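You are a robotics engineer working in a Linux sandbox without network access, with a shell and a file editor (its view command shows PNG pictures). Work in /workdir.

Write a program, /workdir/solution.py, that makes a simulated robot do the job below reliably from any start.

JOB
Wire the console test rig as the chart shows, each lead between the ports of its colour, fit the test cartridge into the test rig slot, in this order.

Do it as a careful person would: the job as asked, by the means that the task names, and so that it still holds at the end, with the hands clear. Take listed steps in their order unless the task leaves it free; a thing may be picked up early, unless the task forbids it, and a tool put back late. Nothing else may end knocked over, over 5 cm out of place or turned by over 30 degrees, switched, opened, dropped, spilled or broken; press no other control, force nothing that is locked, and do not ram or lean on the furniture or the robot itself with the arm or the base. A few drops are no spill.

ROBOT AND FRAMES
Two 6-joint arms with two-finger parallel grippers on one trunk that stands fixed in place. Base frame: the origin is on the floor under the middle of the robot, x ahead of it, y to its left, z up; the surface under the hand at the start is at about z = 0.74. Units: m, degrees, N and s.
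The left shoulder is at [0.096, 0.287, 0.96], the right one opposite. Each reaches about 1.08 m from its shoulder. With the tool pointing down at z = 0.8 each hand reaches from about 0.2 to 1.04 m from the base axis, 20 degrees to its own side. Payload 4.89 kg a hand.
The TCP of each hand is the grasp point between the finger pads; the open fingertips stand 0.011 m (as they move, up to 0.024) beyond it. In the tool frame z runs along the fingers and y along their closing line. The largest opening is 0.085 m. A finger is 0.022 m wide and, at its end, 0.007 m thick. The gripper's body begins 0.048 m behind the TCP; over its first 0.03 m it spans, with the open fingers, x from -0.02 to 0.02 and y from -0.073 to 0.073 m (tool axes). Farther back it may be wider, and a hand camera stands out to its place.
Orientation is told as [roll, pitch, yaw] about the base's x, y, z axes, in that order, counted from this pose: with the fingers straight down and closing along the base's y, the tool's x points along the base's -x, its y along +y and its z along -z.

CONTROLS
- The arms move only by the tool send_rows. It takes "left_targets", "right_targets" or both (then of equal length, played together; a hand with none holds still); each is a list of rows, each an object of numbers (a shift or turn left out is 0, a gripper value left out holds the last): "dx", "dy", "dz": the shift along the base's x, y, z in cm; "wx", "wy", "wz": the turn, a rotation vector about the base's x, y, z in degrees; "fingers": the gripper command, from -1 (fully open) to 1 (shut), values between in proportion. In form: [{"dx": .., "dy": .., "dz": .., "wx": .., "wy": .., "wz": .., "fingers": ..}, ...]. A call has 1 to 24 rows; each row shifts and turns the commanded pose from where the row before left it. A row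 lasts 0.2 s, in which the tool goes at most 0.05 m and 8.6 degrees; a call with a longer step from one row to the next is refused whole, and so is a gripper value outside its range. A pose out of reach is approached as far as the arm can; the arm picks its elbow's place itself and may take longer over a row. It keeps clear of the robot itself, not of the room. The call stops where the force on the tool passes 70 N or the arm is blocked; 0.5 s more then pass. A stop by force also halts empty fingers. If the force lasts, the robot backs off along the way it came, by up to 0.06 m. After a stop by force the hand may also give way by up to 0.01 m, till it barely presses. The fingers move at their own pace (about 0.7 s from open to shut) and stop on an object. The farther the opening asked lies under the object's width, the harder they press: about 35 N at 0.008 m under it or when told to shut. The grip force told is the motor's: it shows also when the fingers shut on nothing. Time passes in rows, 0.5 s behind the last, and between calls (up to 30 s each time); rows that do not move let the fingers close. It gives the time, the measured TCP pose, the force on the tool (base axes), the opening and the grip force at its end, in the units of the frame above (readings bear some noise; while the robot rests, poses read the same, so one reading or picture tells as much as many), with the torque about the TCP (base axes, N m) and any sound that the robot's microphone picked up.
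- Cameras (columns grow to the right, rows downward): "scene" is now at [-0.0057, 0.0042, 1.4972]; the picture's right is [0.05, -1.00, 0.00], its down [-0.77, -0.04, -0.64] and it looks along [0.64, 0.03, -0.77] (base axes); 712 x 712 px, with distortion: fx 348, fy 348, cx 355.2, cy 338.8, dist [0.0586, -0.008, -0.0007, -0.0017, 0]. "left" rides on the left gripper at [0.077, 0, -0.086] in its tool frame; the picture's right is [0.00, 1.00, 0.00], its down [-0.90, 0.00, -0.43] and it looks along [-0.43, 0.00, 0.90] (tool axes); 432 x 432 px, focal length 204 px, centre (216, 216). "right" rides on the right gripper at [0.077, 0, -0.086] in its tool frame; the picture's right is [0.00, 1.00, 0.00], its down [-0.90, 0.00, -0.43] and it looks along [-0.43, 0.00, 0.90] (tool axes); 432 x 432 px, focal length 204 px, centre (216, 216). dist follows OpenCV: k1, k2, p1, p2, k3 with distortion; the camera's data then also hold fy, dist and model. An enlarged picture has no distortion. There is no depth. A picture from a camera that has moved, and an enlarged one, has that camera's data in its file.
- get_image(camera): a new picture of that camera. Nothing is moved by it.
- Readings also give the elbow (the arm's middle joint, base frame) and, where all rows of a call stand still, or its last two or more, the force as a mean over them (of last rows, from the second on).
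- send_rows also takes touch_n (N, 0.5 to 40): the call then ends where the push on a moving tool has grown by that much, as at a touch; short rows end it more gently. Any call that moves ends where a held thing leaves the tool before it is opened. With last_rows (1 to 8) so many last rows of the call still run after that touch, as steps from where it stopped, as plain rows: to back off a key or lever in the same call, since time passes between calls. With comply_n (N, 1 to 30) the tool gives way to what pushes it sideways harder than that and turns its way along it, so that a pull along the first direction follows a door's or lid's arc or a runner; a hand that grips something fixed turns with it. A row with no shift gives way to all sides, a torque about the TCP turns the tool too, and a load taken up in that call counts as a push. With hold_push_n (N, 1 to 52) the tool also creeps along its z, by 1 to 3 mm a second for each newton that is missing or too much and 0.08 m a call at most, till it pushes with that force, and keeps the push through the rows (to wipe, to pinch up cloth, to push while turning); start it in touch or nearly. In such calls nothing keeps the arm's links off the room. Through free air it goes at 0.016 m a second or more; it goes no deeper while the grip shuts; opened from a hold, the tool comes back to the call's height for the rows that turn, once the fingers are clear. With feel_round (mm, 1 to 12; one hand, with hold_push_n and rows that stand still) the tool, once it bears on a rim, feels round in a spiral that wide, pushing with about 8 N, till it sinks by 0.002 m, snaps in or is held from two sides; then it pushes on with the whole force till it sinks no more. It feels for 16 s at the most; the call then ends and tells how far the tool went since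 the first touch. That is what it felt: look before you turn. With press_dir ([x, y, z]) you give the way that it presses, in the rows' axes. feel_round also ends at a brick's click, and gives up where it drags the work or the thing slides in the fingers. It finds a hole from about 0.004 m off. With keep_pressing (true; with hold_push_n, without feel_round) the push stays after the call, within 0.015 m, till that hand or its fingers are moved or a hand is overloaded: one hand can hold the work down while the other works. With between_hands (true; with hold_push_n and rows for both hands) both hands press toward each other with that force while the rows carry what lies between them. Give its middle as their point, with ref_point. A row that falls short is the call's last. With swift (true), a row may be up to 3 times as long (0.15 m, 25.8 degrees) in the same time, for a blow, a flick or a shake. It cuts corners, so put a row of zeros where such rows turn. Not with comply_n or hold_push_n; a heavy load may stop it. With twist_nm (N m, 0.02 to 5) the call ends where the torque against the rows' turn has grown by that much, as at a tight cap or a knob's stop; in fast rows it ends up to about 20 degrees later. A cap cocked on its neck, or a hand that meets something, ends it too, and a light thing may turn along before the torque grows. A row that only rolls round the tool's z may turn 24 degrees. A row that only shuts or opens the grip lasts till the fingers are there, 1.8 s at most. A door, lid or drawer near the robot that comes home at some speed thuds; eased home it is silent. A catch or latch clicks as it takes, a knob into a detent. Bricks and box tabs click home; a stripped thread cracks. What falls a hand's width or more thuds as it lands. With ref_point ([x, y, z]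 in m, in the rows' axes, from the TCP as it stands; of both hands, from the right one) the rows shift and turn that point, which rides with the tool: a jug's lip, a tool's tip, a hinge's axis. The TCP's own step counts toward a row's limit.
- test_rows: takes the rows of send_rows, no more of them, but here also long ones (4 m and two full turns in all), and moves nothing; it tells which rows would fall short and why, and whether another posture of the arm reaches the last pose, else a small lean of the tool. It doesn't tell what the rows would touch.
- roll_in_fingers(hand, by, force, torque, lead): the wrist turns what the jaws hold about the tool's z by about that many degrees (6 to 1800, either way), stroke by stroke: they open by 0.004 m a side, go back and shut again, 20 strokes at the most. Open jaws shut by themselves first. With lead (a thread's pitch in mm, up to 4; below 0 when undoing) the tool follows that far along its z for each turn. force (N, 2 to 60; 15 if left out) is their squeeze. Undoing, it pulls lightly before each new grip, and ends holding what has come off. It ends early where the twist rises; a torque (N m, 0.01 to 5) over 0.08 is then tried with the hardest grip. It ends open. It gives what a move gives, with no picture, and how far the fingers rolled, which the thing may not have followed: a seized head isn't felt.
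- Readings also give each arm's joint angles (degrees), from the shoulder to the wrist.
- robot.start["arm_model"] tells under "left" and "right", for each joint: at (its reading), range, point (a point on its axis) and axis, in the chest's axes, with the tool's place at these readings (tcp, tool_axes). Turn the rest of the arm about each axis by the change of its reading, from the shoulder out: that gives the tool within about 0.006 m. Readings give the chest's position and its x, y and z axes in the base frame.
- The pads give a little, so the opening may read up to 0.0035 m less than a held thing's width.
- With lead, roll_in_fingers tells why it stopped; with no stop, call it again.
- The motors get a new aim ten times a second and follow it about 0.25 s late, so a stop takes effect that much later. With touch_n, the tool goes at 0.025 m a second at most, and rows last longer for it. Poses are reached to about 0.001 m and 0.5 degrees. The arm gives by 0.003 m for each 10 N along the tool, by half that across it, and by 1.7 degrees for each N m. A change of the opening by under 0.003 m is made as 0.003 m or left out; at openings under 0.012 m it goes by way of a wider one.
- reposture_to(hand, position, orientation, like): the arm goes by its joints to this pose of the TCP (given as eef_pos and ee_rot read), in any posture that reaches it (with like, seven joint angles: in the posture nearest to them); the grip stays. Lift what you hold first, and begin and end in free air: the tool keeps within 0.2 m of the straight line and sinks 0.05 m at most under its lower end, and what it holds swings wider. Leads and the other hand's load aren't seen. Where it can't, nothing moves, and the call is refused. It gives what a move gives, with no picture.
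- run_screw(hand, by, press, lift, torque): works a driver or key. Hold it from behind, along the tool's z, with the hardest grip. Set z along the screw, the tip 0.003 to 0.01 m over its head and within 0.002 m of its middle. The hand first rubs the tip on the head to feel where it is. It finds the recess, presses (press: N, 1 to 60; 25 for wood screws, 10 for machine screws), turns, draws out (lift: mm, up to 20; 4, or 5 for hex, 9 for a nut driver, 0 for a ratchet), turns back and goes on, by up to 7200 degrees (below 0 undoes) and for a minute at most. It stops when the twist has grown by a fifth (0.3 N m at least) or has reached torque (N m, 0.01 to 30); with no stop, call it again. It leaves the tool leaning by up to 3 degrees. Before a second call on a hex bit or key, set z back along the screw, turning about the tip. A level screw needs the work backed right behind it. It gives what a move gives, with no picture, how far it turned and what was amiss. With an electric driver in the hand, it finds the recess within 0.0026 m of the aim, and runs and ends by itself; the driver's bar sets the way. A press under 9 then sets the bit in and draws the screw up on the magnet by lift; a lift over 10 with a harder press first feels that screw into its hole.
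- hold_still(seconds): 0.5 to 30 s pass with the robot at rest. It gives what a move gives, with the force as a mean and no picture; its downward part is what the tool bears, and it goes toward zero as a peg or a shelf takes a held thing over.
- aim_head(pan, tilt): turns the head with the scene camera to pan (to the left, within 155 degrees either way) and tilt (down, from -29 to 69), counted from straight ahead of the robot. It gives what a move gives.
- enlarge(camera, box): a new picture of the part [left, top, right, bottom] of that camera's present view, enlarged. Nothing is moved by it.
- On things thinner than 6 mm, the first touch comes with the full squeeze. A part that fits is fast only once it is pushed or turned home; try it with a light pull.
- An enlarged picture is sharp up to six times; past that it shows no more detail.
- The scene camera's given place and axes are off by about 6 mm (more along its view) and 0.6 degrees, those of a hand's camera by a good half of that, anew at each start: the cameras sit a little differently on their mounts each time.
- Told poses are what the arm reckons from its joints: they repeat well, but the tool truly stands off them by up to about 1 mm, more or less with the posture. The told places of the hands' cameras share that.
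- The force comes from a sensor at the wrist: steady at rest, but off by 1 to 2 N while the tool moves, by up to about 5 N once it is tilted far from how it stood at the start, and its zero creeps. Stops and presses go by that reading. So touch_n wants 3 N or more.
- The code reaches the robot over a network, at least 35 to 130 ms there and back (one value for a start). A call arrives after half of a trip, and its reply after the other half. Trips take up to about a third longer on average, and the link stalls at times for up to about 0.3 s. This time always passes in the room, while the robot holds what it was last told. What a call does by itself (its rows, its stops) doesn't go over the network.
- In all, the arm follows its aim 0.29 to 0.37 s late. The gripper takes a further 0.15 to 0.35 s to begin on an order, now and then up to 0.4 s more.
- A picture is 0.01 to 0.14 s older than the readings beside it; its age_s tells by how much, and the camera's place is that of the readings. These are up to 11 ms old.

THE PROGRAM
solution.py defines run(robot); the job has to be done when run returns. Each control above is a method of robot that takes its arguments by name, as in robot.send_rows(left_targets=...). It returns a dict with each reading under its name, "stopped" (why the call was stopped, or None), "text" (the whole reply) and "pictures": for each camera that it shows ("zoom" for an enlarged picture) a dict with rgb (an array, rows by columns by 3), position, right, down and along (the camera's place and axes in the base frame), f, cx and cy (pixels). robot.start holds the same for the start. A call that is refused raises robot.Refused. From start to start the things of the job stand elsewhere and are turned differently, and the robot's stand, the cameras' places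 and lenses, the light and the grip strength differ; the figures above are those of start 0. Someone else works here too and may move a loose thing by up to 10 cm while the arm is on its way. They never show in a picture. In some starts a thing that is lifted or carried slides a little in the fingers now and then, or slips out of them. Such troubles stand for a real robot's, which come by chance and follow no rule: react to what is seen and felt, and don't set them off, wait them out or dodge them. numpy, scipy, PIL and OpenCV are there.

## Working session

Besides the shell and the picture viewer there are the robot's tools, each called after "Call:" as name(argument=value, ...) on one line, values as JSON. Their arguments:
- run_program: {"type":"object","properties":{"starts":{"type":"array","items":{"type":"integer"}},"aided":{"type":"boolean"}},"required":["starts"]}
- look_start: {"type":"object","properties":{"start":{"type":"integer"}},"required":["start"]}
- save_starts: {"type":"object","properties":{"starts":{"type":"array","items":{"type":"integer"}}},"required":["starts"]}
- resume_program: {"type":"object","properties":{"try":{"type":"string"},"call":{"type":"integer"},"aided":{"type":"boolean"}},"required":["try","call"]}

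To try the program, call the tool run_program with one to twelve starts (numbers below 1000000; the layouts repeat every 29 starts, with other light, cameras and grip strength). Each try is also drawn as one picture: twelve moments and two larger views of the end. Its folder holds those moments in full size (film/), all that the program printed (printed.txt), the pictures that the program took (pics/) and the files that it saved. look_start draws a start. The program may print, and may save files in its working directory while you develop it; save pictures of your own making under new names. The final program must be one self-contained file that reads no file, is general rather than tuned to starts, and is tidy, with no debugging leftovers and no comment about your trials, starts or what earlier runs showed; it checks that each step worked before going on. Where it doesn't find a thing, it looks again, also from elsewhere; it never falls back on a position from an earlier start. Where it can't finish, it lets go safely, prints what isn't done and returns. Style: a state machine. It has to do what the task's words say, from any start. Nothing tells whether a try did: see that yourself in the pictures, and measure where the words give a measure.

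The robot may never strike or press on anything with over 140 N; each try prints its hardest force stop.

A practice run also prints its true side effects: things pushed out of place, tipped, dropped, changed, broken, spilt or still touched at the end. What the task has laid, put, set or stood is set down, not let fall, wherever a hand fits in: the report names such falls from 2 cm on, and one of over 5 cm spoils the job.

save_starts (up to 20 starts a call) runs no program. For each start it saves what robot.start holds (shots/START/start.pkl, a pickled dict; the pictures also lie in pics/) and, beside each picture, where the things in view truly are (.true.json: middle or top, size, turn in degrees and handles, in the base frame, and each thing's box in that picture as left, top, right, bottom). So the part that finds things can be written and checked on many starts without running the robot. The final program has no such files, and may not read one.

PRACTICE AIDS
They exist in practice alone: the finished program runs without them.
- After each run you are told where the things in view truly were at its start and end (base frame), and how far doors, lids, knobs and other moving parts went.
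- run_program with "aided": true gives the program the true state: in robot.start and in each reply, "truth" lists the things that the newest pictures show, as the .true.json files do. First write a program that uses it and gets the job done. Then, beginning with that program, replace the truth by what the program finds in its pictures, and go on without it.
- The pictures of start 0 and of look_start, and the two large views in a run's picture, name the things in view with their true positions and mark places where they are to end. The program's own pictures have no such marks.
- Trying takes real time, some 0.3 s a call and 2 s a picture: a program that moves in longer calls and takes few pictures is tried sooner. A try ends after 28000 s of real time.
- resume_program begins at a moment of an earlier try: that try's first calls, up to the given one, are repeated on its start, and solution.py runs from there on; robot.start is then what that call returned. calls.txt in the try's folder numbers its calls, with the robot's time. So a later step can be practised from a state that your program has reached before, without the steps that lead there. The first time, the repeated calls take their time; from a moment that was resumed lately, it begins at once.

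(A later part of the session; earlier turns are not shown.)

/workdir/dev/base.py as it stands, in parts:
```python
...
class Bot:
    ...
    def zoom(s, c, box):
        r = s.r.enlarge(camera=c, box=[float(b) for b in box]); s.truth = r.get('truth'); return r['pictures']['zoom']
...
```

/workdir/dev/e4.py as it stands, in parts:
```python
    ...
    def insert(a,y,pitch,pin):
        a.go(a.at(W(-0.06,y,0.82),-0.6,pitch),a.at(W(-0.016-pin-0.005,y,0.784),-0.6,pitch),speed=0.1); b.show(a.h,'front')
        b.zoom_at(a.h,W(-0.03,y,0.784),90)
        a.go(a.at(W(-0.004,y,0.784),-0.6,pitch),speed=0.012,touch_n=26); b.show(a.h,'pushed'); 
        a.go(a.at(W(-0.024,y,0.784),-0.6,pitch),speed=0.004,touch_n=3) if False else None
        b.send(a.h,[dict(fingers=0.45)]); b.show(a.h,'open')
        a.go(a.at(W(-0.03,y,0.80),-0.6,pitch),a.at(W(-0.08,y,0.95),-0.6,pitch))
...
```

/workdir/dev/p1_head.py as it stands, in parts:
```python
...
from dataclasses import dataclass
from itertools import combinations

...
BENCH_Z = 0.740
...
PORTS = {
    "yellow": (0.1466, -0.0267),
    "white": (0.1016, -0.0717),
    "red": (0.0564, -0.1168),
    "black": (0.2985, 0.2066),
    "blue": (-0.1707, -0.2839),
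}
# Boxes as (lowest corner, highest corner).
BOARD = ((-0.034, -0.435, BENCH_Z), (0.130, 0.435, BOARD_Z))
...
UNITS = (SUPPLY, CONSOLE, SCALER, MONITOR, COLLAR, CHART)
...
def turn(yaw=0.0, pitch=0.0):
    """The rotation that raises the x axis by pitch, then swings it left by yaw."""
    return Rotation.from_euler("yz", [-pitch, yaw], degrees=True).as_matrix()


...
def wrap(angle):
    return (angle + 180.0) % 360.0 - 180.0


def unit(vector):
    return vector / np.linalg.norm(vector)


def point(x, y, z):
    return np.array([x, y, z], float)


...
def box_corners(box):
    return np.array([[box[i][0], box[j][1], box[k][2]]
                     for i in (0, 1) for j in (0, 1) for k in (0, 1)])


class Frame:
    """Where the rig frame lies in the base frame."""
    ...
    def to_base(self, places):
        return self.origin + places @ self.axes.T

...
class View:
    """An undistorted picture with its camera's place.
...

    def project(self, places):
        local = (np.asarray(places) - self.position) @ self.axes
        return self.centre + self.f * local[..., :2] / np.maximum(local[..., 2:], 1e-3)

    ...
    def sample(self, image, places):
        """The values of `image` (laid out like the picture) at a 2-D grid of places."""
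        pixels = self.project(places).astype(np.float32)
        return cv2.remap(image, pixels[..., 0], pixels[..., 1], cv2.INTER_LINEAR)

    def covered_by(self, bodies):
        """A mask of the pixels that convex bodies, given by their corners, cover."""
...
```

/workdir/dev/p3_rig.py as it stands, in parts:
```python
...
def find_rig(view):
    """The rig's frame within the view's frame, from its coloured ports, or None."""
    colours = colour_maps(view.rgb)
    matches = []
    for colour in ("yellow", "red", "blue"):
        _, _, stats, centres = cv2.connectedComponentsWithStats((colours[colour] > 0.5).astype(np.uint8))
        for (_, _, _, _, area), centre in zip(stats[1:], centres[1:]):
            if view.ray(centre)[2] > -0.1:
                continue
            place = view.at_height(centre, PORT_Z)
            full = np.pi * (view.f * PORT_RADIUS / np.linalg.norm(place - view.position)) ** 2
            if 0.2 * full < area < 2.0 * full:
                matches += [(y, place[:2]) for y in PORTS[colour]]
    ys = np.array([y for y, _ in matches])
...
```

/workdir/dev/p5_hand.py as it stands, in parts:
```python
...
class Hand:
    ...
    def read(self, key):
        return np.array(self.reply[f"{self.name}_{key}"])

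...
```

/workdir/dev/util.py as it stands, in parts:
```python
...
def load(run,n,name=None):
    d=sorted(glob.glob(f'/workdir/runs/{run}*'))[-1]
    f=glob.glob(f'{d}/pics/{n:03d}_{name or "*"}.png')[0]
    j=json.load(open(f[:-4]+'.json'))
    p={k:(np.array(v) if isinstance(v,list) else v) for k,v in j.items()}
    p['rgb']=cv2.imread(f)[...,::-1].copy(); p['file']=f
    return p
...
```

```bash
cd /workdir && cat > dev/p2_colour.py <<'E'

# ------------------------------------------------------------------ colours

def ramp(values, zero, one):
    return np.clip((values - zero) / (one - zero), 0.0, 1.0)


def colour_maps(rgb):
    """How much each pixel is of each colour, from 0 to 1. Gold counts as yellow."""
    red, green, blue = cv2.GaussianBlur(rgb.astype(np.float32), (0, 0), 0.8).transpose(2, 0, 1)
    total = red + green + blue + 10
    greenish, bluish = (green - red) / total, (blue - green) / total
    is_blue, is_yellow = ramp(bluish, 0.09, 0.17), ramp(bluish, -0.09, -0.17)
    is_red, is_green = ramp(greenish, -0.10, -0.22), ramp(greenish, 0.06, 0.14)
    plain = (1 - is_blue) * (1 - is_yellow)
    bench, grey = plain * is_green, plain * (1 - is_green) * (1 - is_red)
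    # White and black differ by their brightness against the bench around them.
    weight = bench + 1e-3
    around = cv2.blur(green * weight, (121, 121)) / cv2.blur(weight, (121, 121))
    light = ramp(green / (around + 1), 0.95, 1.25)
    return {"bench": bench, "white": grey * light, "black": grey * (1 - light),
            "red": is_red * (1 - is_blue) * (1 - is_yellow), "yellow": is_yellow * (1 - is_red),
            "blue": is_blue * ramp(greenish, -0.03, 0.04), "purple": is_blue * ramp(greenish, -0.01, -0.07)}

E
cat > dev/p4_plug.py <<'E'

# ------------------------------------------------------------------ finding plugs

@dataclass
class Plug:
    """A plug's pose: the middle of its body's front face and the way its pin points."""
    front: np.ndarray
    yaw: float
    pitch: float = 0.0

    @property
    def axis(self):
        return turn(self.yaw, self.pitch)[:, 0]

    def at(self, ahead):
        """The place on the axis that lies so far ahead of the front face."""
        return self.front + np.multiply.outer(ahead, self.axis)

    def moved(self, ahead=0.0, left=0.0, up=0.0, yaw=0.0, pitch=0.0):
        """The plug shifted along its own axes and turned about the place where it is gripped."""
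        middle = self.at(-GRIP_BEHIND) + turn(self.yaw, self.pitch) @ (ahead, left, up)
        yaw, pitch = self.yaw + yaw, self.pitch + pitch
        return Plug(middle + GRIP_BEHIND * turn(yaw, pitch)[:, 0], yaw, pitch)

    def outline(self, eye):
        """Places on the body's outline as seen from the eye, and the way out at each.

        The first RIM_POINTS of them lie on the rim of the front face.
        """
        axis, sight = self.axis, unit(self.front - eye)
        side = unit(np.cross(axis, sight))
        ahead, radial = np.cross(sight, side), np.cross(side, axis)
        slant = radial @ ahead
        angle = np.arccos(np.linspace(-0.8, 0.8, RIM_POINTS))[:, None]
        rim = self.front + PLUG_RADIUS * (np.cos(angle) * side + np.sin(angle) * radial * np.sign(slant))
        rim_out = np.cos(angle) * abs(slant) * side + np.sin(angle) * ahead
        behind = np.linspace(0.001, PLUG_LENGTH - 0.001, 24)
        across = np.outer(np.interp(behind, *PLUG_PROFILE), side)
        return (np.vstack([rim, self.at(-behind) + across, self.at(-behind) - across]),
                np.vstack([rim_out / np.linalg.norm(rim_out, axis=1, keepdims=True), [side] * 24, [-side] * 24]))


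def find_edges(view, colour, plug, reach):
    """Where the colour ends within `reach` of the plug's outline.

    Gives which outline points have such an edge, and for these its pixel and the way
    out in metres per pixel.
    """
    places, outward = plug.outline(view.position)
    offsets = np.linspace(-reach, reach, 25)
    profiles = view.sample(view.colours[colour], places[:, None] + offsets[:, None] * outward[:, None])
    found = (profiles[:, :3].mean(axis=1) > 0.6) & (profiles[:, -3:].mean(axis=1) < 0.35)
    edges = places + outward * reach * (2 * profiles.mean(axis=1, keepdims=True) - 1)
    pixels = view.project(edges)
    steps = (view.project(edges + 0.001 * outward) - pixels) / 0.001
    return found, pixels[found], (steps / (steps ** 2).sum(axis=1, keepdims=True))[found]


def fit_plug(guess, colour, views, leeway, reaches=(0.003, 0.002, 0.0015)):
    """Fit a plug's outline to views; `leeway` bounds softly how far Plug.moved may take it.

    Gives the plug and the shares of its rim and of its sides that the last view bears out.
    """
    leeway = np.r_[leeway, [0.0003] * len(views)]
    values = np.zeros(len(leeway))

    def misses(values, sightings):
        plug, result = guess.moved(*(values * leeway)[:5]), []
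        for view, swell, (found, pixels, ways) in zip(views, (values * leeway)[5:], sightings):
            places = plug.outline(view.position)[0][found]
            result.append(((pixels - view.project(places)) * ways).sum(axis=1) - swell)
        return result

    def errors(values, sightings):
        edge_errors = np.concatenate(misses(values, sightings)) / 0.0004
        return np.r_[edge_errors / (1 + edge_errors ** 2) ** 0.25, values]

    for reach in reaches:
        sightings = [find_edges(view, colour, guess.moved(*(values * leeway)[:5]), reach) for view in views]
        values = least_squares(errors, values, args=(sightings,), max_nfev=8).x
    borne_out = sightings[-1][0].copy()
    borne_out[borne_out] = abs(misses(values, sightings)[-1]) < 0.0008
    return guess.moved(*(values * leeway)[:5]), borne_out[:RIM_POINTS].mean(), borne_out[RIM_POINTS:].mean()


def disc(diameter):
    return cv2.getStructuringElement(cv2.MORPH_ELLIPSE, (diameter, diameter))


class Plan:
    """A view of the bench round a place, redrawn from above with one cell to the millimetre."""

    def __init__(self, view, place, half=200):
        steps = np.arange(-half, half + 1) * 0.001
        self.view = view
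        self.places = point(place[0], place[1], LYING_Z) + steps[:, None, None] * X + steps[None, :, None] * Y
        on_rig = view.covered_by(box_corners(box) for box in (BOARD, *UNITS))
        self.seen = view.sample((~on_rig).astype(np.float32), self.places) > 0.99
        self.colours = {name: view.sample(image, self.places) * self.seen
                        for name, image in view.colours.items()}
        other = (self.colours["bench"] < 0.5).astype(np.uint8)
        wide = cv2.morphologyEx(other, cv2.MORPH_OPEN, disc(31))
        self.clutter = (cv2.morphologyEx(other, cv2.MORPH_OPEN, disc(3)) > wide) & self.seen

    def likeness(self, colour):
        """For each cell, how well a plug with its front there matches, and its yaw."""
        cells = np.mgrid[-42:43, -42:43].transpose(1, 2, 0) * 0.001
        yaws, scores = np.arange(-180, 180, 6), []
        for yaw in yaws:
            ahead, left = (cells @ turn(yaw)[:2, :2]).transpose(2, 0, 1)
            beyond = abs(left) - np.interp(-ahead, *PLUG_PROFILE)
            body = (beyond < -0.001) & (ahead < -0.001) & (ahead > -PLUG_LENGTH)
            beside = (beyond > 0.002) & (beyond < 0.005) & (ahead < 0) & (ahead > -PLUG_LENGTH)
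            before = (abs(left) > 0.003) & (beyond < 0.002) & (ahead > 0.003) & (ahead < 0.009)
            pin = (abs(left) < 0.0015) & (ahead > 0.003) & (ahead < 0.009)
            own = body / body.sum() - 0.6 * beside / beside.sum() - 0.4 * before / before.sum()
            scores.append(cv2.filter2D(self.colours[colour], -1, own.astype(np.float32))
                          + cv2.filter2D(self.colours["yellow"], -1, (0.2 * pin / pin.sum()).astype(np.float32)))
        return np.max(scores, axis=0), yaws[np.argmax(scores, axis=0)]

    def plugs(self, colour):
        """The plugs of a colour that lie on the bench, the clearest first."""
        scores, yaws = self.likeness(colour)
        plugs = []
        for _ in range(6):
            cell = np.unravel_index(scores.argmax(), scores.shape)
            if scores[cell] < 0.55:
                break
            guess = Plug(self.places[cell], float(yaws[cell]))
            plug, rim, sides = fit_plug(guess, colour, [self.view], (0.003, 0.002, 0.0001, 6.0, 0.1))
            LOG('cand', colour, scores[cell], rim, sides, plug)
            apart = all(np.linalg.norm(other.at(-0.012) - plug.at(-0.012)) > 0.01 for other in plugs)
            if apart and rim > 0.3 and sides > 0.4:
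                plugs.append(plug)
            scores[np.linalg.norm(self.places - guess.front, axis=-1) < 0.009] = 0
        return plugs

    def lies_on(self, upper, lower):
        """Whether one lead crosses over another, so that it cuts the other's colour."""
        lower, upper = ((self.colours[colour] > 0.5).astype(np.uint8) * self.clutter for colour in (lower, upper))
        lower, upper = (cv2.morphologyEx(mask, cv2.MORPH_OPEN, disc(3)) for mask in (lower, upper))
        return int((cv2.morphologyEx(lower, cv2.MORPH_CLOSE, disc(13)) & upper).sum())

E
python3 - <<'E'
import re
s=open('/workdir/dev/p1_head.py').read()
s=s.replace('''# Boxes as (lowest''','''PIN_LENGTH = {"yellow": 0.009, "white": 0.009, "red": 0.009, "black": 0.010, "blue": 0.014}
PLUG_LENGTH = 0.036
PLUG_RADIUS = 0.006
# A plug's radius (second row) at distances behind its front face (first row).
PLUG_PROFILE = ((0.0, 0.020, 0.027, 0.0271, 0.036), (0.006, 0.006, 0.0045, 0.004, 0.0032))
LYING_Z = BENCH_Z + PLUG_RADIUS
GRIP_BEHIND = 0.016        # the fingers' middle stands this far behind a plug's front face
RIM_POINTS = 10
# Boxes as (lowest''')
s=s.replace('''    def project(self, places):
        local''','''    @cached_property
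    def colours(self):
        return colour_maps(self.rgb)

    def project(self, places):
        local''')
s=s.replace('from itertools','from functools import cached_property\nfrom itertools')
open('/workdir/dev/p1_head.py','w').write(s)
s=open('/workdir/dev/p3_rig.py').read()
s=s.replace("    colours = colour_maps(view.rgb)\n","").replace("(colours[colour] > 0.5)","(view.colours[colour] > 0.5)")
open('/workdir/dev/p3_rig.py','w').write(s)
E
cat > dev/prog.py <<'E'
import glob,json,pickle,sys,time,os
def LOG(*a): LOGS.append(a)
LOGS=[]
for _f in sorted(glob.glob('/workdir/dev/p[0-9]*_*.py')): exec(compile(open(_f).read(),_f,'exec'))
np.set_printoptions(precision=4,suppress=True,linewidth=160)
def pic(f):
    j=json.load(open(f[:-4]+'.json')); c={k:(np.array(v) if isinstance(v,list) else v) for k,v in j.items()}; c['rgb']=cv2.imread(f)[...,::-1].copy(); return c
def save(n,im): cv2.imwrite('/workdir/tmp/'+n+'.png',np.ascontiguousarray(im[...,::-1]))
def tile(ims,cols):
    ims=list(ims)
    while len(ims)%cols: ims.append(ims[0]*0)
    return np.vstack([np.hstack(ims[i:i+cols]) for i in range(0,len(ims),cols)])
def draw_plug(im,view,plug,col=(255,0,255),k=1):
    for u in view.project(plug.outline(view.position)[0]): cv2.circle(im,tuple(((u+.5)*k*16-8).astype(int)),12,col,-1,cv2.LINE_AA,4)
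def draw_box(im,view,box,col=(255,255,0),k=1):
    c=box_corners(box); u=((view.project(c)+.5)*k).astype(int)
    for i in range(8):
        for b in (1,2,4):
            if not i&b: cv2.line(im,tuple(u[i]),tuple(u[i|b]),col,1)
E
cat > dev/t1.py <<'E'
import sys; sys.path.insert(0,'dev')
from prog import *
cols=['black','red','yellow','white','blue']
ims=[]
for s in (0,8,9,11,21,24,26,28):
    o=pickle.load(open(f'runs/010_start{s}/out.pkl','rb'))
    T=[t for t in json.load(open(f'shots/{s}/pics/000_scene.true.json'))['things'] if 'plug' in t['name']]
    g=sorted(glob.glob(f'runs/010_start{s}/pics/*zoom.png'))
    fr=Frame(*o['left'][:2]); sf=Frame(*o['scene'])
    for f,F,m,pl in ((g[8],fr,o['left'][2],(-0.1,0.55)),(g[9],fr,o['left'][2],(0.15,0.47)),(g[1],sf,np.zeros(6),(0.03,0.5)),(g[2],sf,np.zeros(6),(-0.05,-0.5))):
        v=View(pic(f),F,m); t0=time.time(); P=Plan(v,pl,200 if F is fr else 300); line=f'{s} {f[-12:-9]} '
        for c in cols:
            LOGS.clear(); ps=P.plugs(c)
            for l in LOGS:
                p=l[-1]; mid=F.to_base(p.at((PIN_LENGTH[c]-0.036)/2))
                t=min(T,key=lambda t:np.linalg.norm(mid-t['centre'])); e=np.linalg.norm(mid-t['centre']); ey=wrap(p.yaw+F.yaw-t['yaw']-90)
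                good=e<(0.005 if F is fr else 0.03) and abs(ey)<15
                acc=any(p is q for q in ps)
                if acc: line+=f"{'' if good else 'BAD'}{c[:3]}({l[2]:.2f} {l[3]:.1f} {l[4]:.1f}|{e*1000:.1f} {ey:.0f}) "
                elif F is fr and l[2]>0.7: line+=f"[{c[:3]} {l[2]:.2f} {l[3]:.1f} {l[4]:.1f}] "
        if F is fr: line+=' on:'+' '.join(f'{a[:3]}/{b[:3]}={P.lies_on(a,b)}' for a in cols for b in cols if a!=b and P.lies_on(a,b))
        print(line,f'{time.time()-t0:.1f}s')
E
python3 dev/t1.py
```

```text
0 022 bla(1.18 1.0 1.0|1.1 1) bla(1.18 1.0 1.0|1.0 1) [bla 0.90 0.0 0.5] [bla 0.90 0.2 0.5] [bla 0.89 0.0 0.4] [bla 0.78 0.2 0.7] red(1.20 1.0 1.0|1.3 -0) red(1.19 1.0 1.0|1.2 0) [red 0.93 0.2 0.6] [red 0.93 0.1 0.5] [red 0.81 0.0 0.5] [red 0.78 0.0 0.5] [yel 1.03 0.3 0.3] [yel 1.01 0.0 0.0] [yel 0.99 0.2 0.6] [yel 0.93 0.1 0.4] [yel 0.87 0.0 0.6] [yel 0.87 0.1 0.5] BADwhi(0.71 0.6 0.5|166.3 97) BADwhi(0.70 1.0 0.5|90.5 -61)  on: 11.0s
0 024 yel(1.14 0.4 0.8|1.2 0) [yel 1.06 0.1 0.5] [yel 0.86 0.2 0.4] [yel 0.82 0.3 0.4] [whi 0.81 0.1 0.4] [whi 0.77 0.2 0.5] [whi 0.70 0.1 0.5] BADwhi(0.69 0.7 0.5|283.1 40)  on:bla/whi=19 10.1s
0 004 bla(1.20 0.9 0.9|3.5 -0) bla(1.16 0.6 1.0|3.3 0) red(1.02 0.8 1.0|3.9 0) red(0.99 1.0 1.0|3.7 0) BADwhi(0.58 0.5 0.5|177.4 -152)  13.3s
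0 005 BADbla(0.83 0.7 0.4|199.9 161) whi(1.04 1.0 1.0|5.3 -1) whi(1.02 1.0 1.0|6.0 -1) blu(1.05 1.0 1.0|7.5 -0) blu(1.01 1.0 1.0|8.5 0)  13.6s
8 022 bla(1.14 0.6 0.9|1.0 0) bla(1.13 0.5 1.0|1.2 1) [bla 0.88 0.1 0.5] [bla 0.87 0.1 0.5] [bla 0.79 0.2 0.6] [bla 0.75 0.0 0.5] red(1.19 0.9 1.0|0.9 0) red(1.18 0.9 1.0|1.4 0) [red 0.89 0.2 0.6] [red 0.89 0.2 0.6] [red 0.77 0.2 0.7] [red 0.76 0.0 0.5] [yel 0.83 0.1 0.4] [yel 0.83 0.0 0.5] [yel 0.83 0.0 0.5] [yel 0.83 0.1 0.6] [yel 0.83 0.1 0.6] [yel 0.81 0.0 0.5] BADwhi(0.61 0.5 0.5|127.4 -123)  on: 10.5s
8 024 [bla 0.86 0.0 0.5] [bla 0.84 0.0 0.5] [bla 0.80 0.0 0.6] [bla 0.79 0.1 0.5] [bla 0.79 0.1 0.4] [bla 0.77 0.0 0.5] yel(1.16 0.6 0.9|2.3 0) yel(1.15 0.6 0.9|1.5 -0) [yel 1.13 0.1 0.6] [yel 1.12 0.0 0.6] [yel 1.00 0.0 0.5] [yel 0.99 0.0 0.5] BADwhi(0.89 0.7 0.6|193.8 78) [whi 0.73 0.1 0.4]  on: 10.5s
8 004 bla(1.13 0.4 0.9|5.4 -0) red(1.09 1.0 1.0|7.3 1) red(1.07 1.0 1.0|7.5 1) yel(1.05 0.7 0.5|5.6 1)  13.4s
8 005 BADyel(0.71 0.7 0.6|310.3 -86) whi(0.93 1.0 1.0|13.5 -0) blu(1.11 1.0 1.0|14.1 -0) blu(1.08 1.0 1.0|13.1 -0)  13.4s
9 022 bla(1.12 0.6 0.9|2.5 1) bla(1.12 0.5 0.9|2.4 1) [bla 0.88 0.1 0.5] [bla 0.87 0.0 0.5] [bla 0.78 0.1 0.6] [bla 0.78 0.0 0.5] red(1.15 0.9 1.0|1.1 -1) red(1.13 1.0 1.0|1.4 -0) [red 0.92 0.2 0.5] [red 0.90 0.1 0.5] [red 0.82 0.0 0.6] [red 0.81 0.0 0.6] BADwhi(0.62 0.8 0.4|151.2 -107) BADwhi(0.56 0.8 0.5|188.5 81)  on:bla/red=7 red/bla=10 yel/bla=6 10.5s
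9 025 yel(1.11 0.4 0.9|1.5 0) [yel 1.11 0.3 0.9] [yel 1.11 0.1 0.5] [yel 1.10 0.1 0.5] [yel 1.00 0.0 0.5] [yel 1.00 0.0 0.6] BADwhi(0.92 0.7 0.6|141.3 172) [whi 0.77 0.1 0.5] [whi 0.73 0.0 1.0] [whi 0.71 0.2 0.5]  on: 10.6s
9 005 bla(1.12 0.5 0.7|22.8 -0) red(1.10 0.9 1.0|24.1 -1) red(1.05 1.0 1.0|19.3 -1) yel(1.05 0.7 0.4|25.0 -1) yel(1.05 0.8 0.6|26.2 0)  13.7s
9 006 BADbla(0.71 0.7 0.5|394.8 87) BADbla(0.69 0.6 0.4|404.0 148) BADyel(0.69 0.7 0.4|251.8 -88) whi(0.97 1.0 1.0|20.2 -0) whi(0.97 0.9 1.0|20.9 0) BADwhi(0.84 0.9 0.5|446.9 -83) blu(1.05 1.0 1.0|20.3 0)  13.7s
11 022 bla(1.16 0.7 0.9|1.2 1) bla(1.14 0.7 0.9|1.7 1) [bla 0.89 0.0 0.6] [bla 0.87 0.1 0.5] [bla 0.73 0.0 0.4] [bla 0.72 0.1 0.5] red(1.16 1.0 1.0|1.5 0) red(1.14 1.0 1.0|1.1 -0) [red 0.95 0.1 0.5] [red 0.93 0.1 0.6] [red 0.82 0.0 0.5] [red 0.82 0.0 0.5]  on:red/bla=1 10.4s
11 024 [bla 0.84 0.0 0.5] [bla 0.81 0.1 0.6] [bla 0.80 0.0 0.4] [bla 0.75 0.0 0.9] [bla 0.74 0.1 0.5] [bla 0.71 0.0 0.5] yel(1.17 0.4 1.0|0.8 0) yel(1.17 0.5 0.9|1.0 -0) [yel 1.12 0.1 0.6] [yel 1.10 0.1 0.6] [yel 1.01 0.0 0.5] [yel 0.99 0.0 0.5] BADwhi(0.79 0.9 0.5|254.7 -128) [whi 0.78 0.0 0.5] [whi 0.72 0.3 0.2]  on: 10.7s
11 004 bla(1.14 0.5 1.0|13.0 0) bla(1.02 0.7 0.9|13.8 0) red(1.03 1.0 1.0|15.1 1) red(1.03 1.0 1.0|14.8 0) yel(1.07 1.0 0.9|14.0 1) yel(1.07 1.0 0.9|14.4 1)  13.9s
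11 005 BADbla(0.75 0.8 0.5|193.4 87) BADyel(0.84 0.8 0.6|195.4 -82) BADyel(0.84 0.5 0.6|180.5 79) whi(1.04 1.0 1.0|6.7 1) whi(1.02 1.0 1.0|7.4 1) BADwhi(0.87 0.8 0.5|221.3 81) blu(1.12 1.0 1.0|7.4 0) blu(1.10 1.0 1.0|8.2 0)  13.9s
21 022 [bla 1.15 0.3 0.9] [bla 1.08 0.3 0.9] [bla 0.92 0.0 0.5] [bla 0.88 1.0 0.4] BADbla(0.87 1.0 0.6|74.9 -86) [bla 0.86 0.1 0.5] red(1.13 1.0 1.0|1.9 -0) red(1.11 1.0 1.0|1.1 -0) [red 0.91 0.2 0.6] [red 0.90 0.2 0.6] [red 0.82 0.0 0.6] [red 0.82 0.0 0.5] [yel 0.78 0.1 0.2] [yel 0.78 0.1 0.4] [yel 0.77 0.0 0.5] [yel 0.76 0.1 0.4] [yel 0.76 0.0 0.1] [yel 0.76 0.0 0.5] BADwhi(0.74 0.8 0.5|188.1 87)  on:bla/yel=8 yel/bla=2 11.3s
21 024 [bla 0.84 0.0 0.5] [bla 0.80 0.0 0.5] [bla 0.71 0.1 0.5] yel(1.16 0.6 1.0|1.7 0) yel(1.13 0.6 1.0|2.0 0) [yel 1.12 0.0 0.6] [yel 1.11 0.1 0.7] [yel 1.00 0.0 0.6] [yel 1.00 0.0 0.6] BADwhi(0.72 0.8 0.5|231.5 87) BADwhi(0.70 1.0 0.5|219.6 -105) BADwhi(0.70 1.0 0.5|206.8 -5) BADwhi(0.70 0.8 0.4|225.8 -0) BADwhi(0.66 0.5 0.5|156.9 -168)  on: 10.4s
21 004 bla(1.17 0.8 1.0|21.7 1) bla(1.17 1.0 1.0|21.5 0) BADbla(0.84 0.7 0.5|88.6 93) red(1.15 1.0 1.0|20.5 -0) red(1.15 1.0 1.0|22.8 -0) yel(1.08 0.8 1.0|22.5 0) yel(1.07 0.8 0.9|19.8 0) BADwhi(0.66 0.6 0.5|99.0 73)  12.5s
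21 005 whi(1.03 1.0 1.0|27.6 -1) whi(1.03 1.0 1.0|24.4 -0) blu(1.08 1.0 1.0|25.8 -1) blu(1.06 1.0 1.0|29.1 -1)  11.9s
24 022 bla(1.19 0.8 1.0|2.2 -0) bla(1.19 0.8 1.0|1.6 0) [bla 0.92 0.2 0.5] [bla 0.92 0.0 0.5] [bla 0.80 0.0 0.5] [bla 0.79 0.0 0.5] red(1.16 1.0 1.0|1.4 0) red(1.16 1.0 1.0|1.3 -0) [red 0.94 0.1 0.6] [red 0.93 0.1 0.6] [red 0.83 0.0 0.5] [red 0.81 0.0 0.5] BADwhi(0.60 0.4 0.5|131.7 92)  on: 10.4s
24 024 [bla 0.84 0.1 0.5] [bla 0.80 0.1 0.6] [bla 0.79 0.1 0.5] [bla 0.77 0.1 0.4] [bla 0.75 0.2 0.4] BADbla(0.74 0.8 0.5|163.1 7) yel(1.16 0.5 0.9|1.5 -0) yel(1.16 0.5 0.9|1.3 -0) [yel 1.12 0.0 0.5] [yel 1.11 0.2 0.5] [yel 1.02 0.0 0.5] [yel 1.01 0.0 0.6] BADwhi(0.71 0.8 0.5|201.1 9)  on: 10.8s
24 004 bla(1.19 0.5 1.0|6.5 -0) bla(1.18 0.4 0.9|6.9 0) red(1.08 1.0 1.0|6.3 -0) red(1.08 1.0 1.0|6.9 0) yel(1.02 0.7 0.7|6.8 -0) yel(0.98 0.7 0.7|6.8 -0) BADwhi(0.68 0.7 0.5|190.6 -5)  14.1s
24 005 BADbla(0.88 0.7 0.4|274.0 -93) whi(1.04 1.0 1.0|9.4 0) whi(1.04 1.0 1.0|9.8 0) blu(1.10 1.0 1.0|8.6 1) blu(0.94 0.6 0.9|8.5 -0)  14.2s
26 022 bla(1.12 0.5 0.9|1.8 2) bla(1.10 0.6 1.0|1.2 1) [bla 0.90 0.0 0.5] [bla 0.89 0.1 0.5] [bla 0.86 0.0 0.2] [bla 0.85 0.0 0.3] red(1.09 1.0 1.0|0.8 1) red(1.07 1.0 1.0|1.1 0) [red 0.95 0.1 0.5] [red 0.93 0.2 0.6] [red 0.85 0.0 0.5] [red 0.81 0.0 0.5] [yel 0.81 0.1 0.5] [yel 0.80 0.0 0.5] [yel 0.78 0.1 0.5] [yel 0.77 0.0 0.5] [yel 0.74 0.2 0.5] [yel 0.73 0.1 0.5] BADwhi(0.69 1.0 0.5|86.3 -93) BADwhi(0.67 0.8 0.5|161.3 99) BADwhi(0.59 0.7 0.4|162.2 -155)  on: 11.0s
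26 024 [bla 0.83 0.0 0.4] [bla 0.78 0.1 0.2] [bla 0.75 0.1 0.6] BADbla(0.72 1.0 0.5|125.2 28) BADbla(0.70 1.0 0.5|111.6 24) yel(1.17 0.5 0.9|0.8 0) yel(1.15 0.4 0.9|0.7 0) [yel 1.14 0.0 0.5] [yel 1.14 0.1 0.5] [yel 1.02 0.1 0.6] [yel 1.02 0.0 0.5] BADwhi(0.71 0.8 0.5|199.1 27) BADwhi(0.70 1.0 0.5|183.4 -77) BADwhi(0.70 0.9 0.5|169.2 24) BADwhi(0.70 0.7 0.5|121.6 -168) BADwhi(0.69 0.7 0.5|141.8 -140)  on: 10.3s
26 004 red(1.04 1.0 1.0|11.2 0) red(1.03 1.0 1.0|10.9 1) BADwhi(0.70 0.6 0.5|86.6 175) BADwhi(0.69 0.5 0.4|100.4 -81)  13.5s
26 005 BADbla(0.80 0.9 0.6|236.9 -155) BADbla(0.73 0.9 0.5|222.4 108) whi(1.00 1.0 1.0|5.4 0) whi(0.99 1.0 1.0|5.3 0) blu(1.02 1.0 1.0|6.5 -0) blu(1.00 0.9 1.0|7.1 -0)  13.6s
28 022 bla(1.11 0.7 1.0|0.6 0) bla(1.10 0.6 1.0|1.1 -0) [bla 0.89 0.1 0.6] [bla 0.88 0.0 0.5] [bla 0.83 0.1 0.6] [bla 0.79 0.0 0.6] red(1.13 1.0 1.0|0.4 0) red(1.11 1.0 1.0|0.3 0) [red 0.93 0.1 0.6] [red 0.93 0.1 0.6] [red 0.83 0.0 0.5] [red 0.80 0.0 0.5] BADwhi(0.63 0.8 0.5|184.9 93)  on:yel/bla=2 10.3s
28 024 [bla 0.82 0.1 0.4] [bla 0.78 0.1 0.5] BADbla(0.72 0.9 0.5|171.3 6) [bla 0.71 0.1 0.5] [bla 0.71 0.9 0.4] [bla 0.70 0.0 0.4] [yel 1.08 0.2 0.1] [yel 1.06 0.2 0.6] [yel 1.06 0.2 0.1] [yel 1.05 0.2 0.2] [yel 1.01 0.0 0.5] [yel 0.98 0.0 0.5] BADwhi(0.70 0.7 0.5|138.3 168) BADwhi(0.69 0.7 0.5|158.9 -162)  on: 11.0s
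28 004 bla(1.17 0.4 0.5|12.3 2) red(0.94 1.0 1.0|12.2 1) red(0.94 1.0 1.0|11.6 1) BADwhi(0.68 0.5 0.5|223.4 -14)  14.2s
28 005 BADbla(0.79 0.5 0.5|231.6 164) BADbla(0.76 0.7 0.4|193.1 68) BADyel(0.79 0.6 0.4|204.7 77) whi(1.00 1.0 1.0|11.5 -0) whi(0.98 1.0 1.0|12.1 -0) blu(1.04 1.0 1.0|13.7 -0)  13.2s
```

```bash
cd /workdir && cat >> dev/prog.py <<'E'
PAL=dict(bench=(0,90,0),white=(255,255,255),black=(120,120,120),red=(255,0,0),yellow=(255,255,0),blue=(0,80,255),purple=(200,0,255))
def paint(cm): return np.clip(sum(cm[k][...,None]*np.array(c) for k,c in PAL.items()),0,255).astype(np.uint8)
E
cat > dev/t2.py <<'E'
import sys; sys.path.insert(0,'dev')
from prog import *
ims=[]
for s,i,box in ((9,8,(40,20,240,340)),(11,8,(130,80,330,400)),(21,8,(60,110,260,430)),(13,-1,(130,50,330,370))):
    g=sorted(glob.glob(f'runs/010_start{s}/pics/*zoom.png')); v=View(pic(g[i]),Frame())
    x0,y0,x1,y1=box
    for im in (v.rgb,paint(v.colours)): ims.append(cv2.resize(im[y0:y1,x0:x1],None,fx=1.8,fy=1.8,interpolation=cv2.INTER_NEAREST))
save('a',tile(ims,4))
E
python3 dev/t2.py && echo ok
```

```text
ok
```

View /workdir/tmp/a.png

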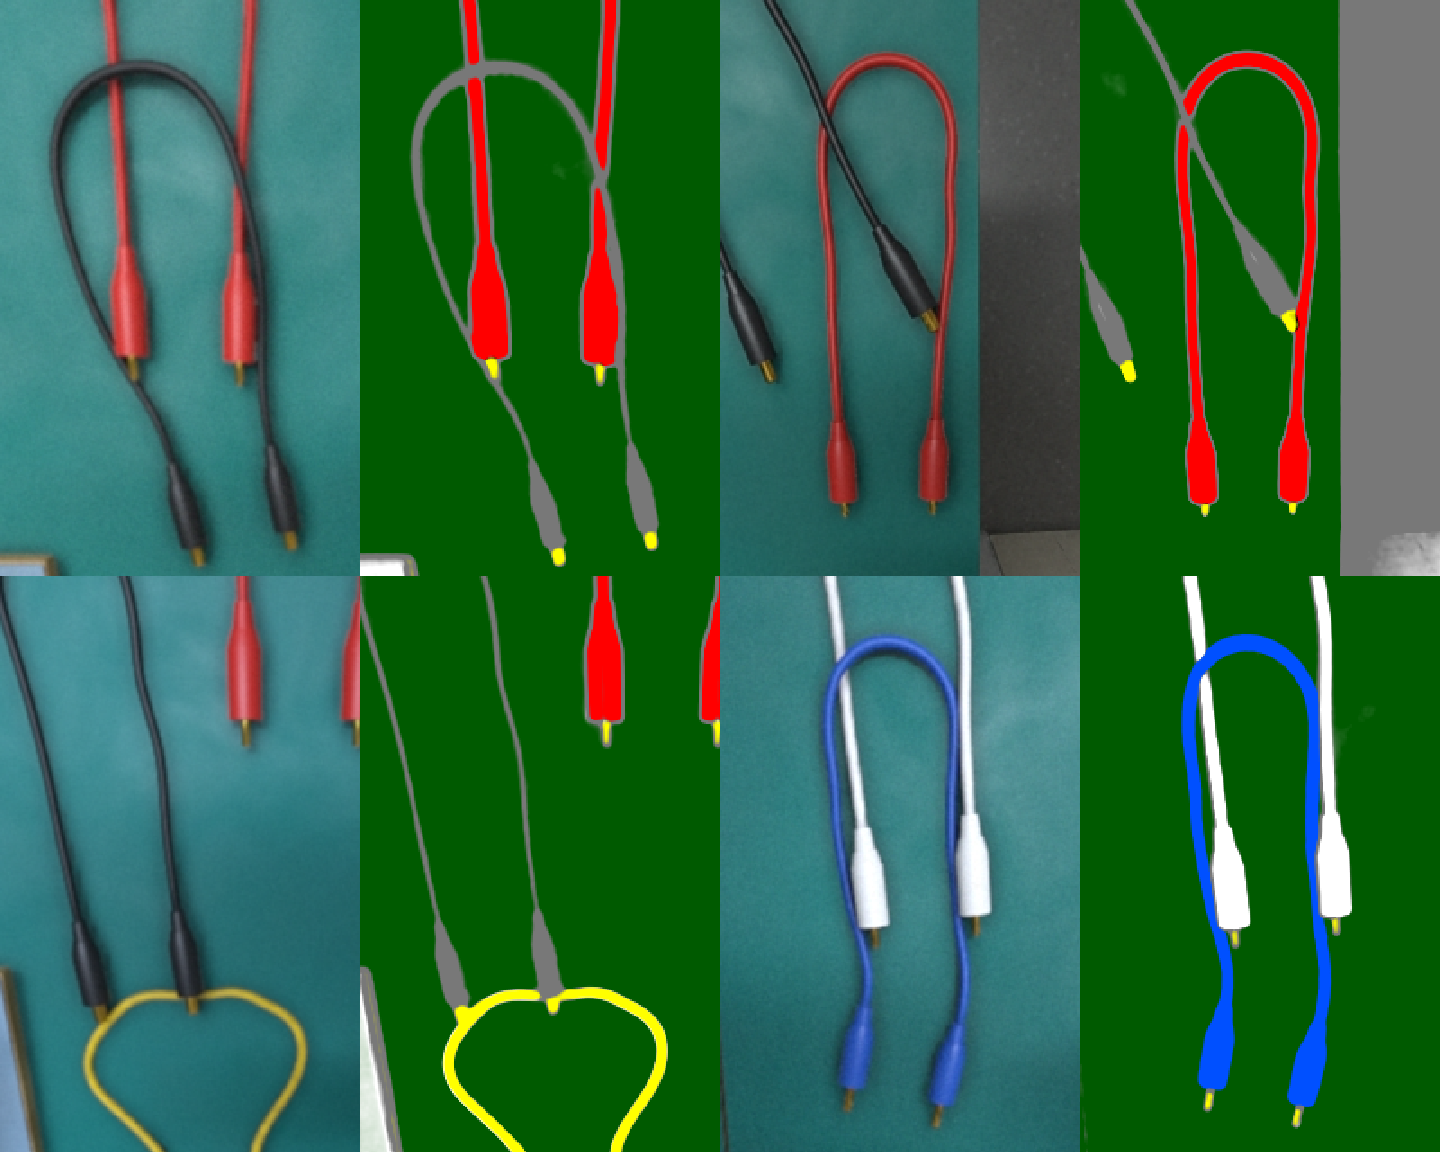

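```bash
cd /workdir && cat > dev/p2_colour.py <<'E'

# ------------------------------------------------------------------ colours

def ramp(values, zero, one):
    return np.clip((values - zero) / (one - zero), 0.0, 1.0)


def colour_maps(rgb):
    """How much each pixel is of each colour, from 0 to 1. Gold counts as yellow."""
    red, green, blue = cv2.GaussianBlur(rgb.astype(np.float32), (0, 0), 0.7).transpose(2, 0, 1)
    total = red + green + blue + 10
    greenish, bluish = (green - red) / total, (blue - green) / total
    is_red = ramp(greenish, -0.10, -0.22)
    is_blue, is_yellow = ramp(bluish, 0.09, 0.17), ramp(bluish, -0.09, -0.17)
    plain = (1 - is_blue) * (1 - is_yellow)

    # The green bench, white and black are told apart by comparison with the bench nearby.
    weight = plain * ramp(greenish, 0.10, 0.16)

    def against_bench(values, usual):
        return values * cv2.blur(weight + 1e-3, (81, 81)) / cv2.blur(weight * values + 1e-3 * usual, (81, 81))

    is_green = ramp(against_bench(greenish, 0.24) + against_bench(green - red, 50.0), 0.75, 1.25)
    is_light = ramp(against_bench(green, 90.0), 0.95, 1.25)
    grey = plain * (1 - is_green) * (1 - is_red)
    return {"bench": plain * is_green, "white": grey * is_light, "black": grey * (1 - is_light),
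            "red": plain * is_red, "yellow": is_yellow * (1 - is_red),
            "blue": is_blue * ramp(greenish, -0.03, 0.04), "purple": is_blue * ramp(greenish, -0.01, -0.07)}

E
python3 - <<'E'
s=open('/workdir/dev/p4_plug.py').read()
i=s.index('    def likeness')
s=s[:i]+'''    def likeness(self, colour, cells, yaw):
        """How well a plug matches that has the middle of its thick part at each cell."""
        ahead, left = np.mgrid[-42:24:2, -10:11:2].reshape(2, -1) * 0.001
        beyond = abs(left) - np.interp(-ahead, *PLUG_PROFILE)
        alongside = (ahead < 0) & (ahead > -PLUG_LENGTH)
        tip = PIN_LENGTH[colour]
        parts = ((colour, 1.0, alongside & (beyond < -0.0005)),
                 (colour, -0.6, alongside & (beyond > 0.0015) & (beyond < 0.005)),
                 (colour, -0.4, (ahead > 0.003) & (ahead < 0.007) & (abs(left) > 0.003) & (beyond < 0.001)),
                 (colour, -0.2, (ahead > tip + 0.003) & (beyond < -0.001)),
                 ("yellow", 0.2, (ahead > 0.003) & (ahead < tip) & (left == 0)))
        offsets = np.column_stack([ahead + 0.01, left]) @ turn(yaw)[:2, :2].T * 1000
        score = 0.0
        for name, weight, part in parts:
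            at = np.clip(cells[:, None] + offsets[part].round().astype(int), 0, len(self.places) - 1)
            score += weight * self.colours[name][at[..., 0], at[..., 1]].mean(axis=1)
        return score

    def plugs(self, colour):
        """The plugs of a colour that lie on the bench, the clearest first."""
        mask = ((self.colours[colour] > 0.5) & self.clutter).astype(np.uint8)
        cells = np.argwhere(cv2.erode(mask, disc(7)))
        if not len(cells):
            return []
        yaws = np.arange(-180.0, 180.0, 6.0)
        scores = np.array([self.likeness(colour, cells, yaw) for yaw in yaws])
        plugs = []
        while scores.max() > 0.75 and len(plugs) < 3:
            best_yaw, best_cell = np.unravel_index(scores.argmax(), scores.shape)
            guess = Plug(self.places[tuple(cells[best_cell])], yaws[best_yaw]).moved(ahead=0.01)
            plug, rim, sides = fit_plug(guess, colour, [self.view], (0.003, 0.002, 0.0001, 6.0, 0.1))
            LOG('cand', colour, scores.max(), rim, sides, plug)
            if sides > 0.45:
                plugs.append(plug)
            ahead, left, _ = ((self.places[tuple(cells.T)] - guess.front) @ turn(guess.yaw)).T
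            scores[:, (abs(ahead + 0.012) < 0.025) & (abs(left) < 0.008)] = 0
        return plugs

    def lead_across(self, colour):
        """The colour of a lead that lies across this one and cuts it in two, or None."""
        mask = ((self.colours[colour] > 0.5) & self.clutter).astype(np.uint8)
        count, labels, stats, _ = cv2.connectedComponentsWithStats(cv2.morphologyEx(mask, cv2.MORPH_OPEN, disc(3)))
        near_pieces = np.zeros_like(mask)
        for piece in range(1, count):
            if stats[piece, cv2.CC_STAT_AREA] > 100:
                near_pieces += cv2.dilate((labels == piece).astype(np.uint8), disc(15))
        amounts = {other: self.colours[other][near_pieces > 1].sum() for other in PORTS if other != colour}
        other = max(amounts, key=amounts.get)
        return other if amounts[other] > 8 else None

'''
open('/workdir/dev/p4_plug.py','w').write(s)
E
cat > dev/t1.py <<'E'
import sys; sys.path.insert(0,'dev')
from prog import *
cols=['black','red','yellow','white','blue']
G={};t0=time.time();n=0
for s in (0,3,4,8,9,11,13,17,21,24,26,28):
    o=pickle.load(open(f'runs/010_start{s}/out.pkl','rb'))
    T=[t for t in json.load(open(f'shots/{s}/pics/000_scene.true.json'))['things'] if 'plug' in t['name']]
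    g=sorted(glob.glob(f'runs/010_start{s}/pics/*zoom.png'))
    sf=Frame(*o['scene']); z=np.zeros(6); line=''
    for k,f,pl in (('h',g[8],(-0.1,0.55)),('h',g[9],(0.15,0.47)),('h',g[-1],(-0.04,-0.53)),('s',g[1],(0.03,0.5)),('s',g[2],(-0.05,-0.5))):
        F=sf; v=View(pic(f),F,z); P=Plan(v,pl,200 if k=='h' else 300); n+=1
        for c in cols:
            LOGS.clear(); ps=P.plugs(c)
            for l in LOGS:
                p=l[-1]; mid=F.to_base(p.at((PIN_LENGTH[c]-0.036)/2))
                t=min(T,key=lambda t:np.linalg.norm(mid-t['centre'])); e=np.linalg.norm(mid-t['centre']); ey=wrap(p.yaw+F.yaw-t['yaw']-90)
                good=e<(0.012 if k=='h' else 0.03) and abs(ey)<15
                G.setdefault((k,c,good),[]).append(l[2:5])
                if not good and any(p is q for q in ps): line+=f" {k}{f[-12:-9]}BAD{c[:3]}({l[2]:.2f} {l[3]:.1f} {l[4]:.1f}|{e*1000:.0f} {ey:.0f})"
            if k=='h' and P.lead_across(c): line+=f' {P.lead_across(c)}-on-{c}'
    print(s,line)
for k in sorted(G): print(k,len(G[k]),np.min(G[k],0).round(2),np.median(G[k],0).round(2),np.max(G[k],0).round(2))
print((time.time()-t0)/n)
E
python3 dev/t1.py
```

```text
0  h022BADyel(0.95 0.2 0.5|45 -175) s004BADyel(0.94 0.1 0.5|46 171)
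3  s004BADyel(0.95 0.0 0.5|6 165) s005BADbla(0.91 0.8 0.7|231 170)
4  red-on-yellow s004BADred(0.79 0.0 0.5|15 164) s004BADyel(0.86 0.0 0.5|12 166)
8  blue-on-white s004BADyel(0.90 0.0 0.5|22 -167) s004BADyel(0.87 0.1 0.5|21 166)
9  red-on-black black-on-red blue-on-white s005BADyel(0.88 0.0 0.5|41 -167)
11  black-on-red s004BADyel(1.10 0.2 0.6|21 -171) s004BADyel(0.95 0.0 0.5|30 -166)
13  blue-on-white s004BADyel(0.90 0.0 0.5|29 167) s005BADblu(0.77 0.0 0.5|38 -162)
17  h025BADyel(0.87 0.0 0.5|15 163) s005BADyel(1.02 0.1 0.6|11 171) s005BADyel(0.84 0.0 0.5|19 165)
21  black-on-yellow h042BADblu(0.93 0.9 0.5|17 13) s004BADyel(0.85 0.0 0.5|25 164)
24  black-on-white s004BADyel(0.86 0.0 0.5|12 164)
26  s004BADyel(0.79 0.0 0.5|69 177)
28  s004BADyel(0.91 0.5 0.6|114 168) s004BADyel(0.86 0.0 0.5|97 -179) s004BADyel(0.83 0.1 0.5|51 -172)
('h', 'black', np.True_) 24 [1.06 0.6  0.94] [1.15 0.8  1.  ] [1.19 1.   1.  ]
('h', 'blue', np.False_) 1 [0.93 0.9  0.46] [0.93 0.9  0.46] [0.93 0.9  0.46]
('h', 'blue', np.True_) 21 [0.9 0.6 0.5] [1.14 1.   1.  ] [1.2 1.  1. ]
('h', 'red', np.True_) 24 [1.09 0.9  1.  ] [1.15 1.   1.  ] [1.2 1.  1. ]
('h', 'white', np.True_) 21 [1.06 0.7  0.67] [1.18 0.9  1.  ] [1.2 1.  1. ]
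('h', 'yellow', np.False_) 6 [0.77 0.   0.35] [0.85 0.   0.38] [0.95 0.3  0.54]
('h', 'yellow', np.True_) 25 [0.97 0.   0.  ] [1.14 0.5  0.9 ] [1.2 0.6 1. ]
('s', 'black', np.False_) 1 [0.91 0.8  0.71] [0.91 0.8  0.71] [0.91 0.8  0.71]
('s', 'black', np.True_) 24 [0.96 0.7  0.88] [1.12 0.9  1.  ] [1.19 1.   1.  ]
('s', 'blue', np.False_) 1 [0.77 0.   0.48] [0.77 0.   0.48] [0.77 0.   0.48]
('s', 'blue', np.True_) 24 [0.83 0.   0.62] [0.99 1.   1.  ] [1.04 1.   1.  ]
('s', 'red', np.False_) 1 [0.79 0.   0.48] [0.79 0.   0.48] [0.79 0.   0.48]
('s', 'red', np.True_) 24 [0.91 0.8  0.85] [1.01 1.   1.  ] [1.15 1.   1.  ]
('s', 'white', np.True_) 23 [0.86 0.9  0.98] [0.97 1.   1.  ] [1.04 1.   1.  ]
('s', 'yellow', np.False_) 26 [0.75 0.   0.15] [0.88 0.   0.5 ] [1.1  0.5  0.58]
('s', 'yellow', np.True_) 17 [0.82 0.   0.06] [0.95 0.7  0.6 ] [1.04 1.   0.98]
0.51282217502594
```

```bash
cd /workdir
cat > dev/t3.py <<'E'
import sys; sys.path.insert(0,'dev')
from prog import *
o=pickle.load(open('runs/010_start11/out.pkl','rb')); g=sorted(glob.glob('runs/010_start11/pics/*zoom.png'))
ims=[]
for i,h in ((3,'left'),(5,'left'),(9,'left'),(10,'right'),(12,'right'),(15,'right')):
    v=View(pic(g[i]),Frame(*o[h][:2]),o[h][2]); im=cv2.resize(v.rgb,None,fx=1.2,fy=1.2); im=np.clip(im*1.5,0,255).astype(np.uint8)
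    for b in (BOARD,*UNITS): draw_box(im,v,b,k=1.2)
    ims.append(im)
save('a',tile(ims,3))
E
python3 dev/t3.py && echo ok
```

```text
ok
```

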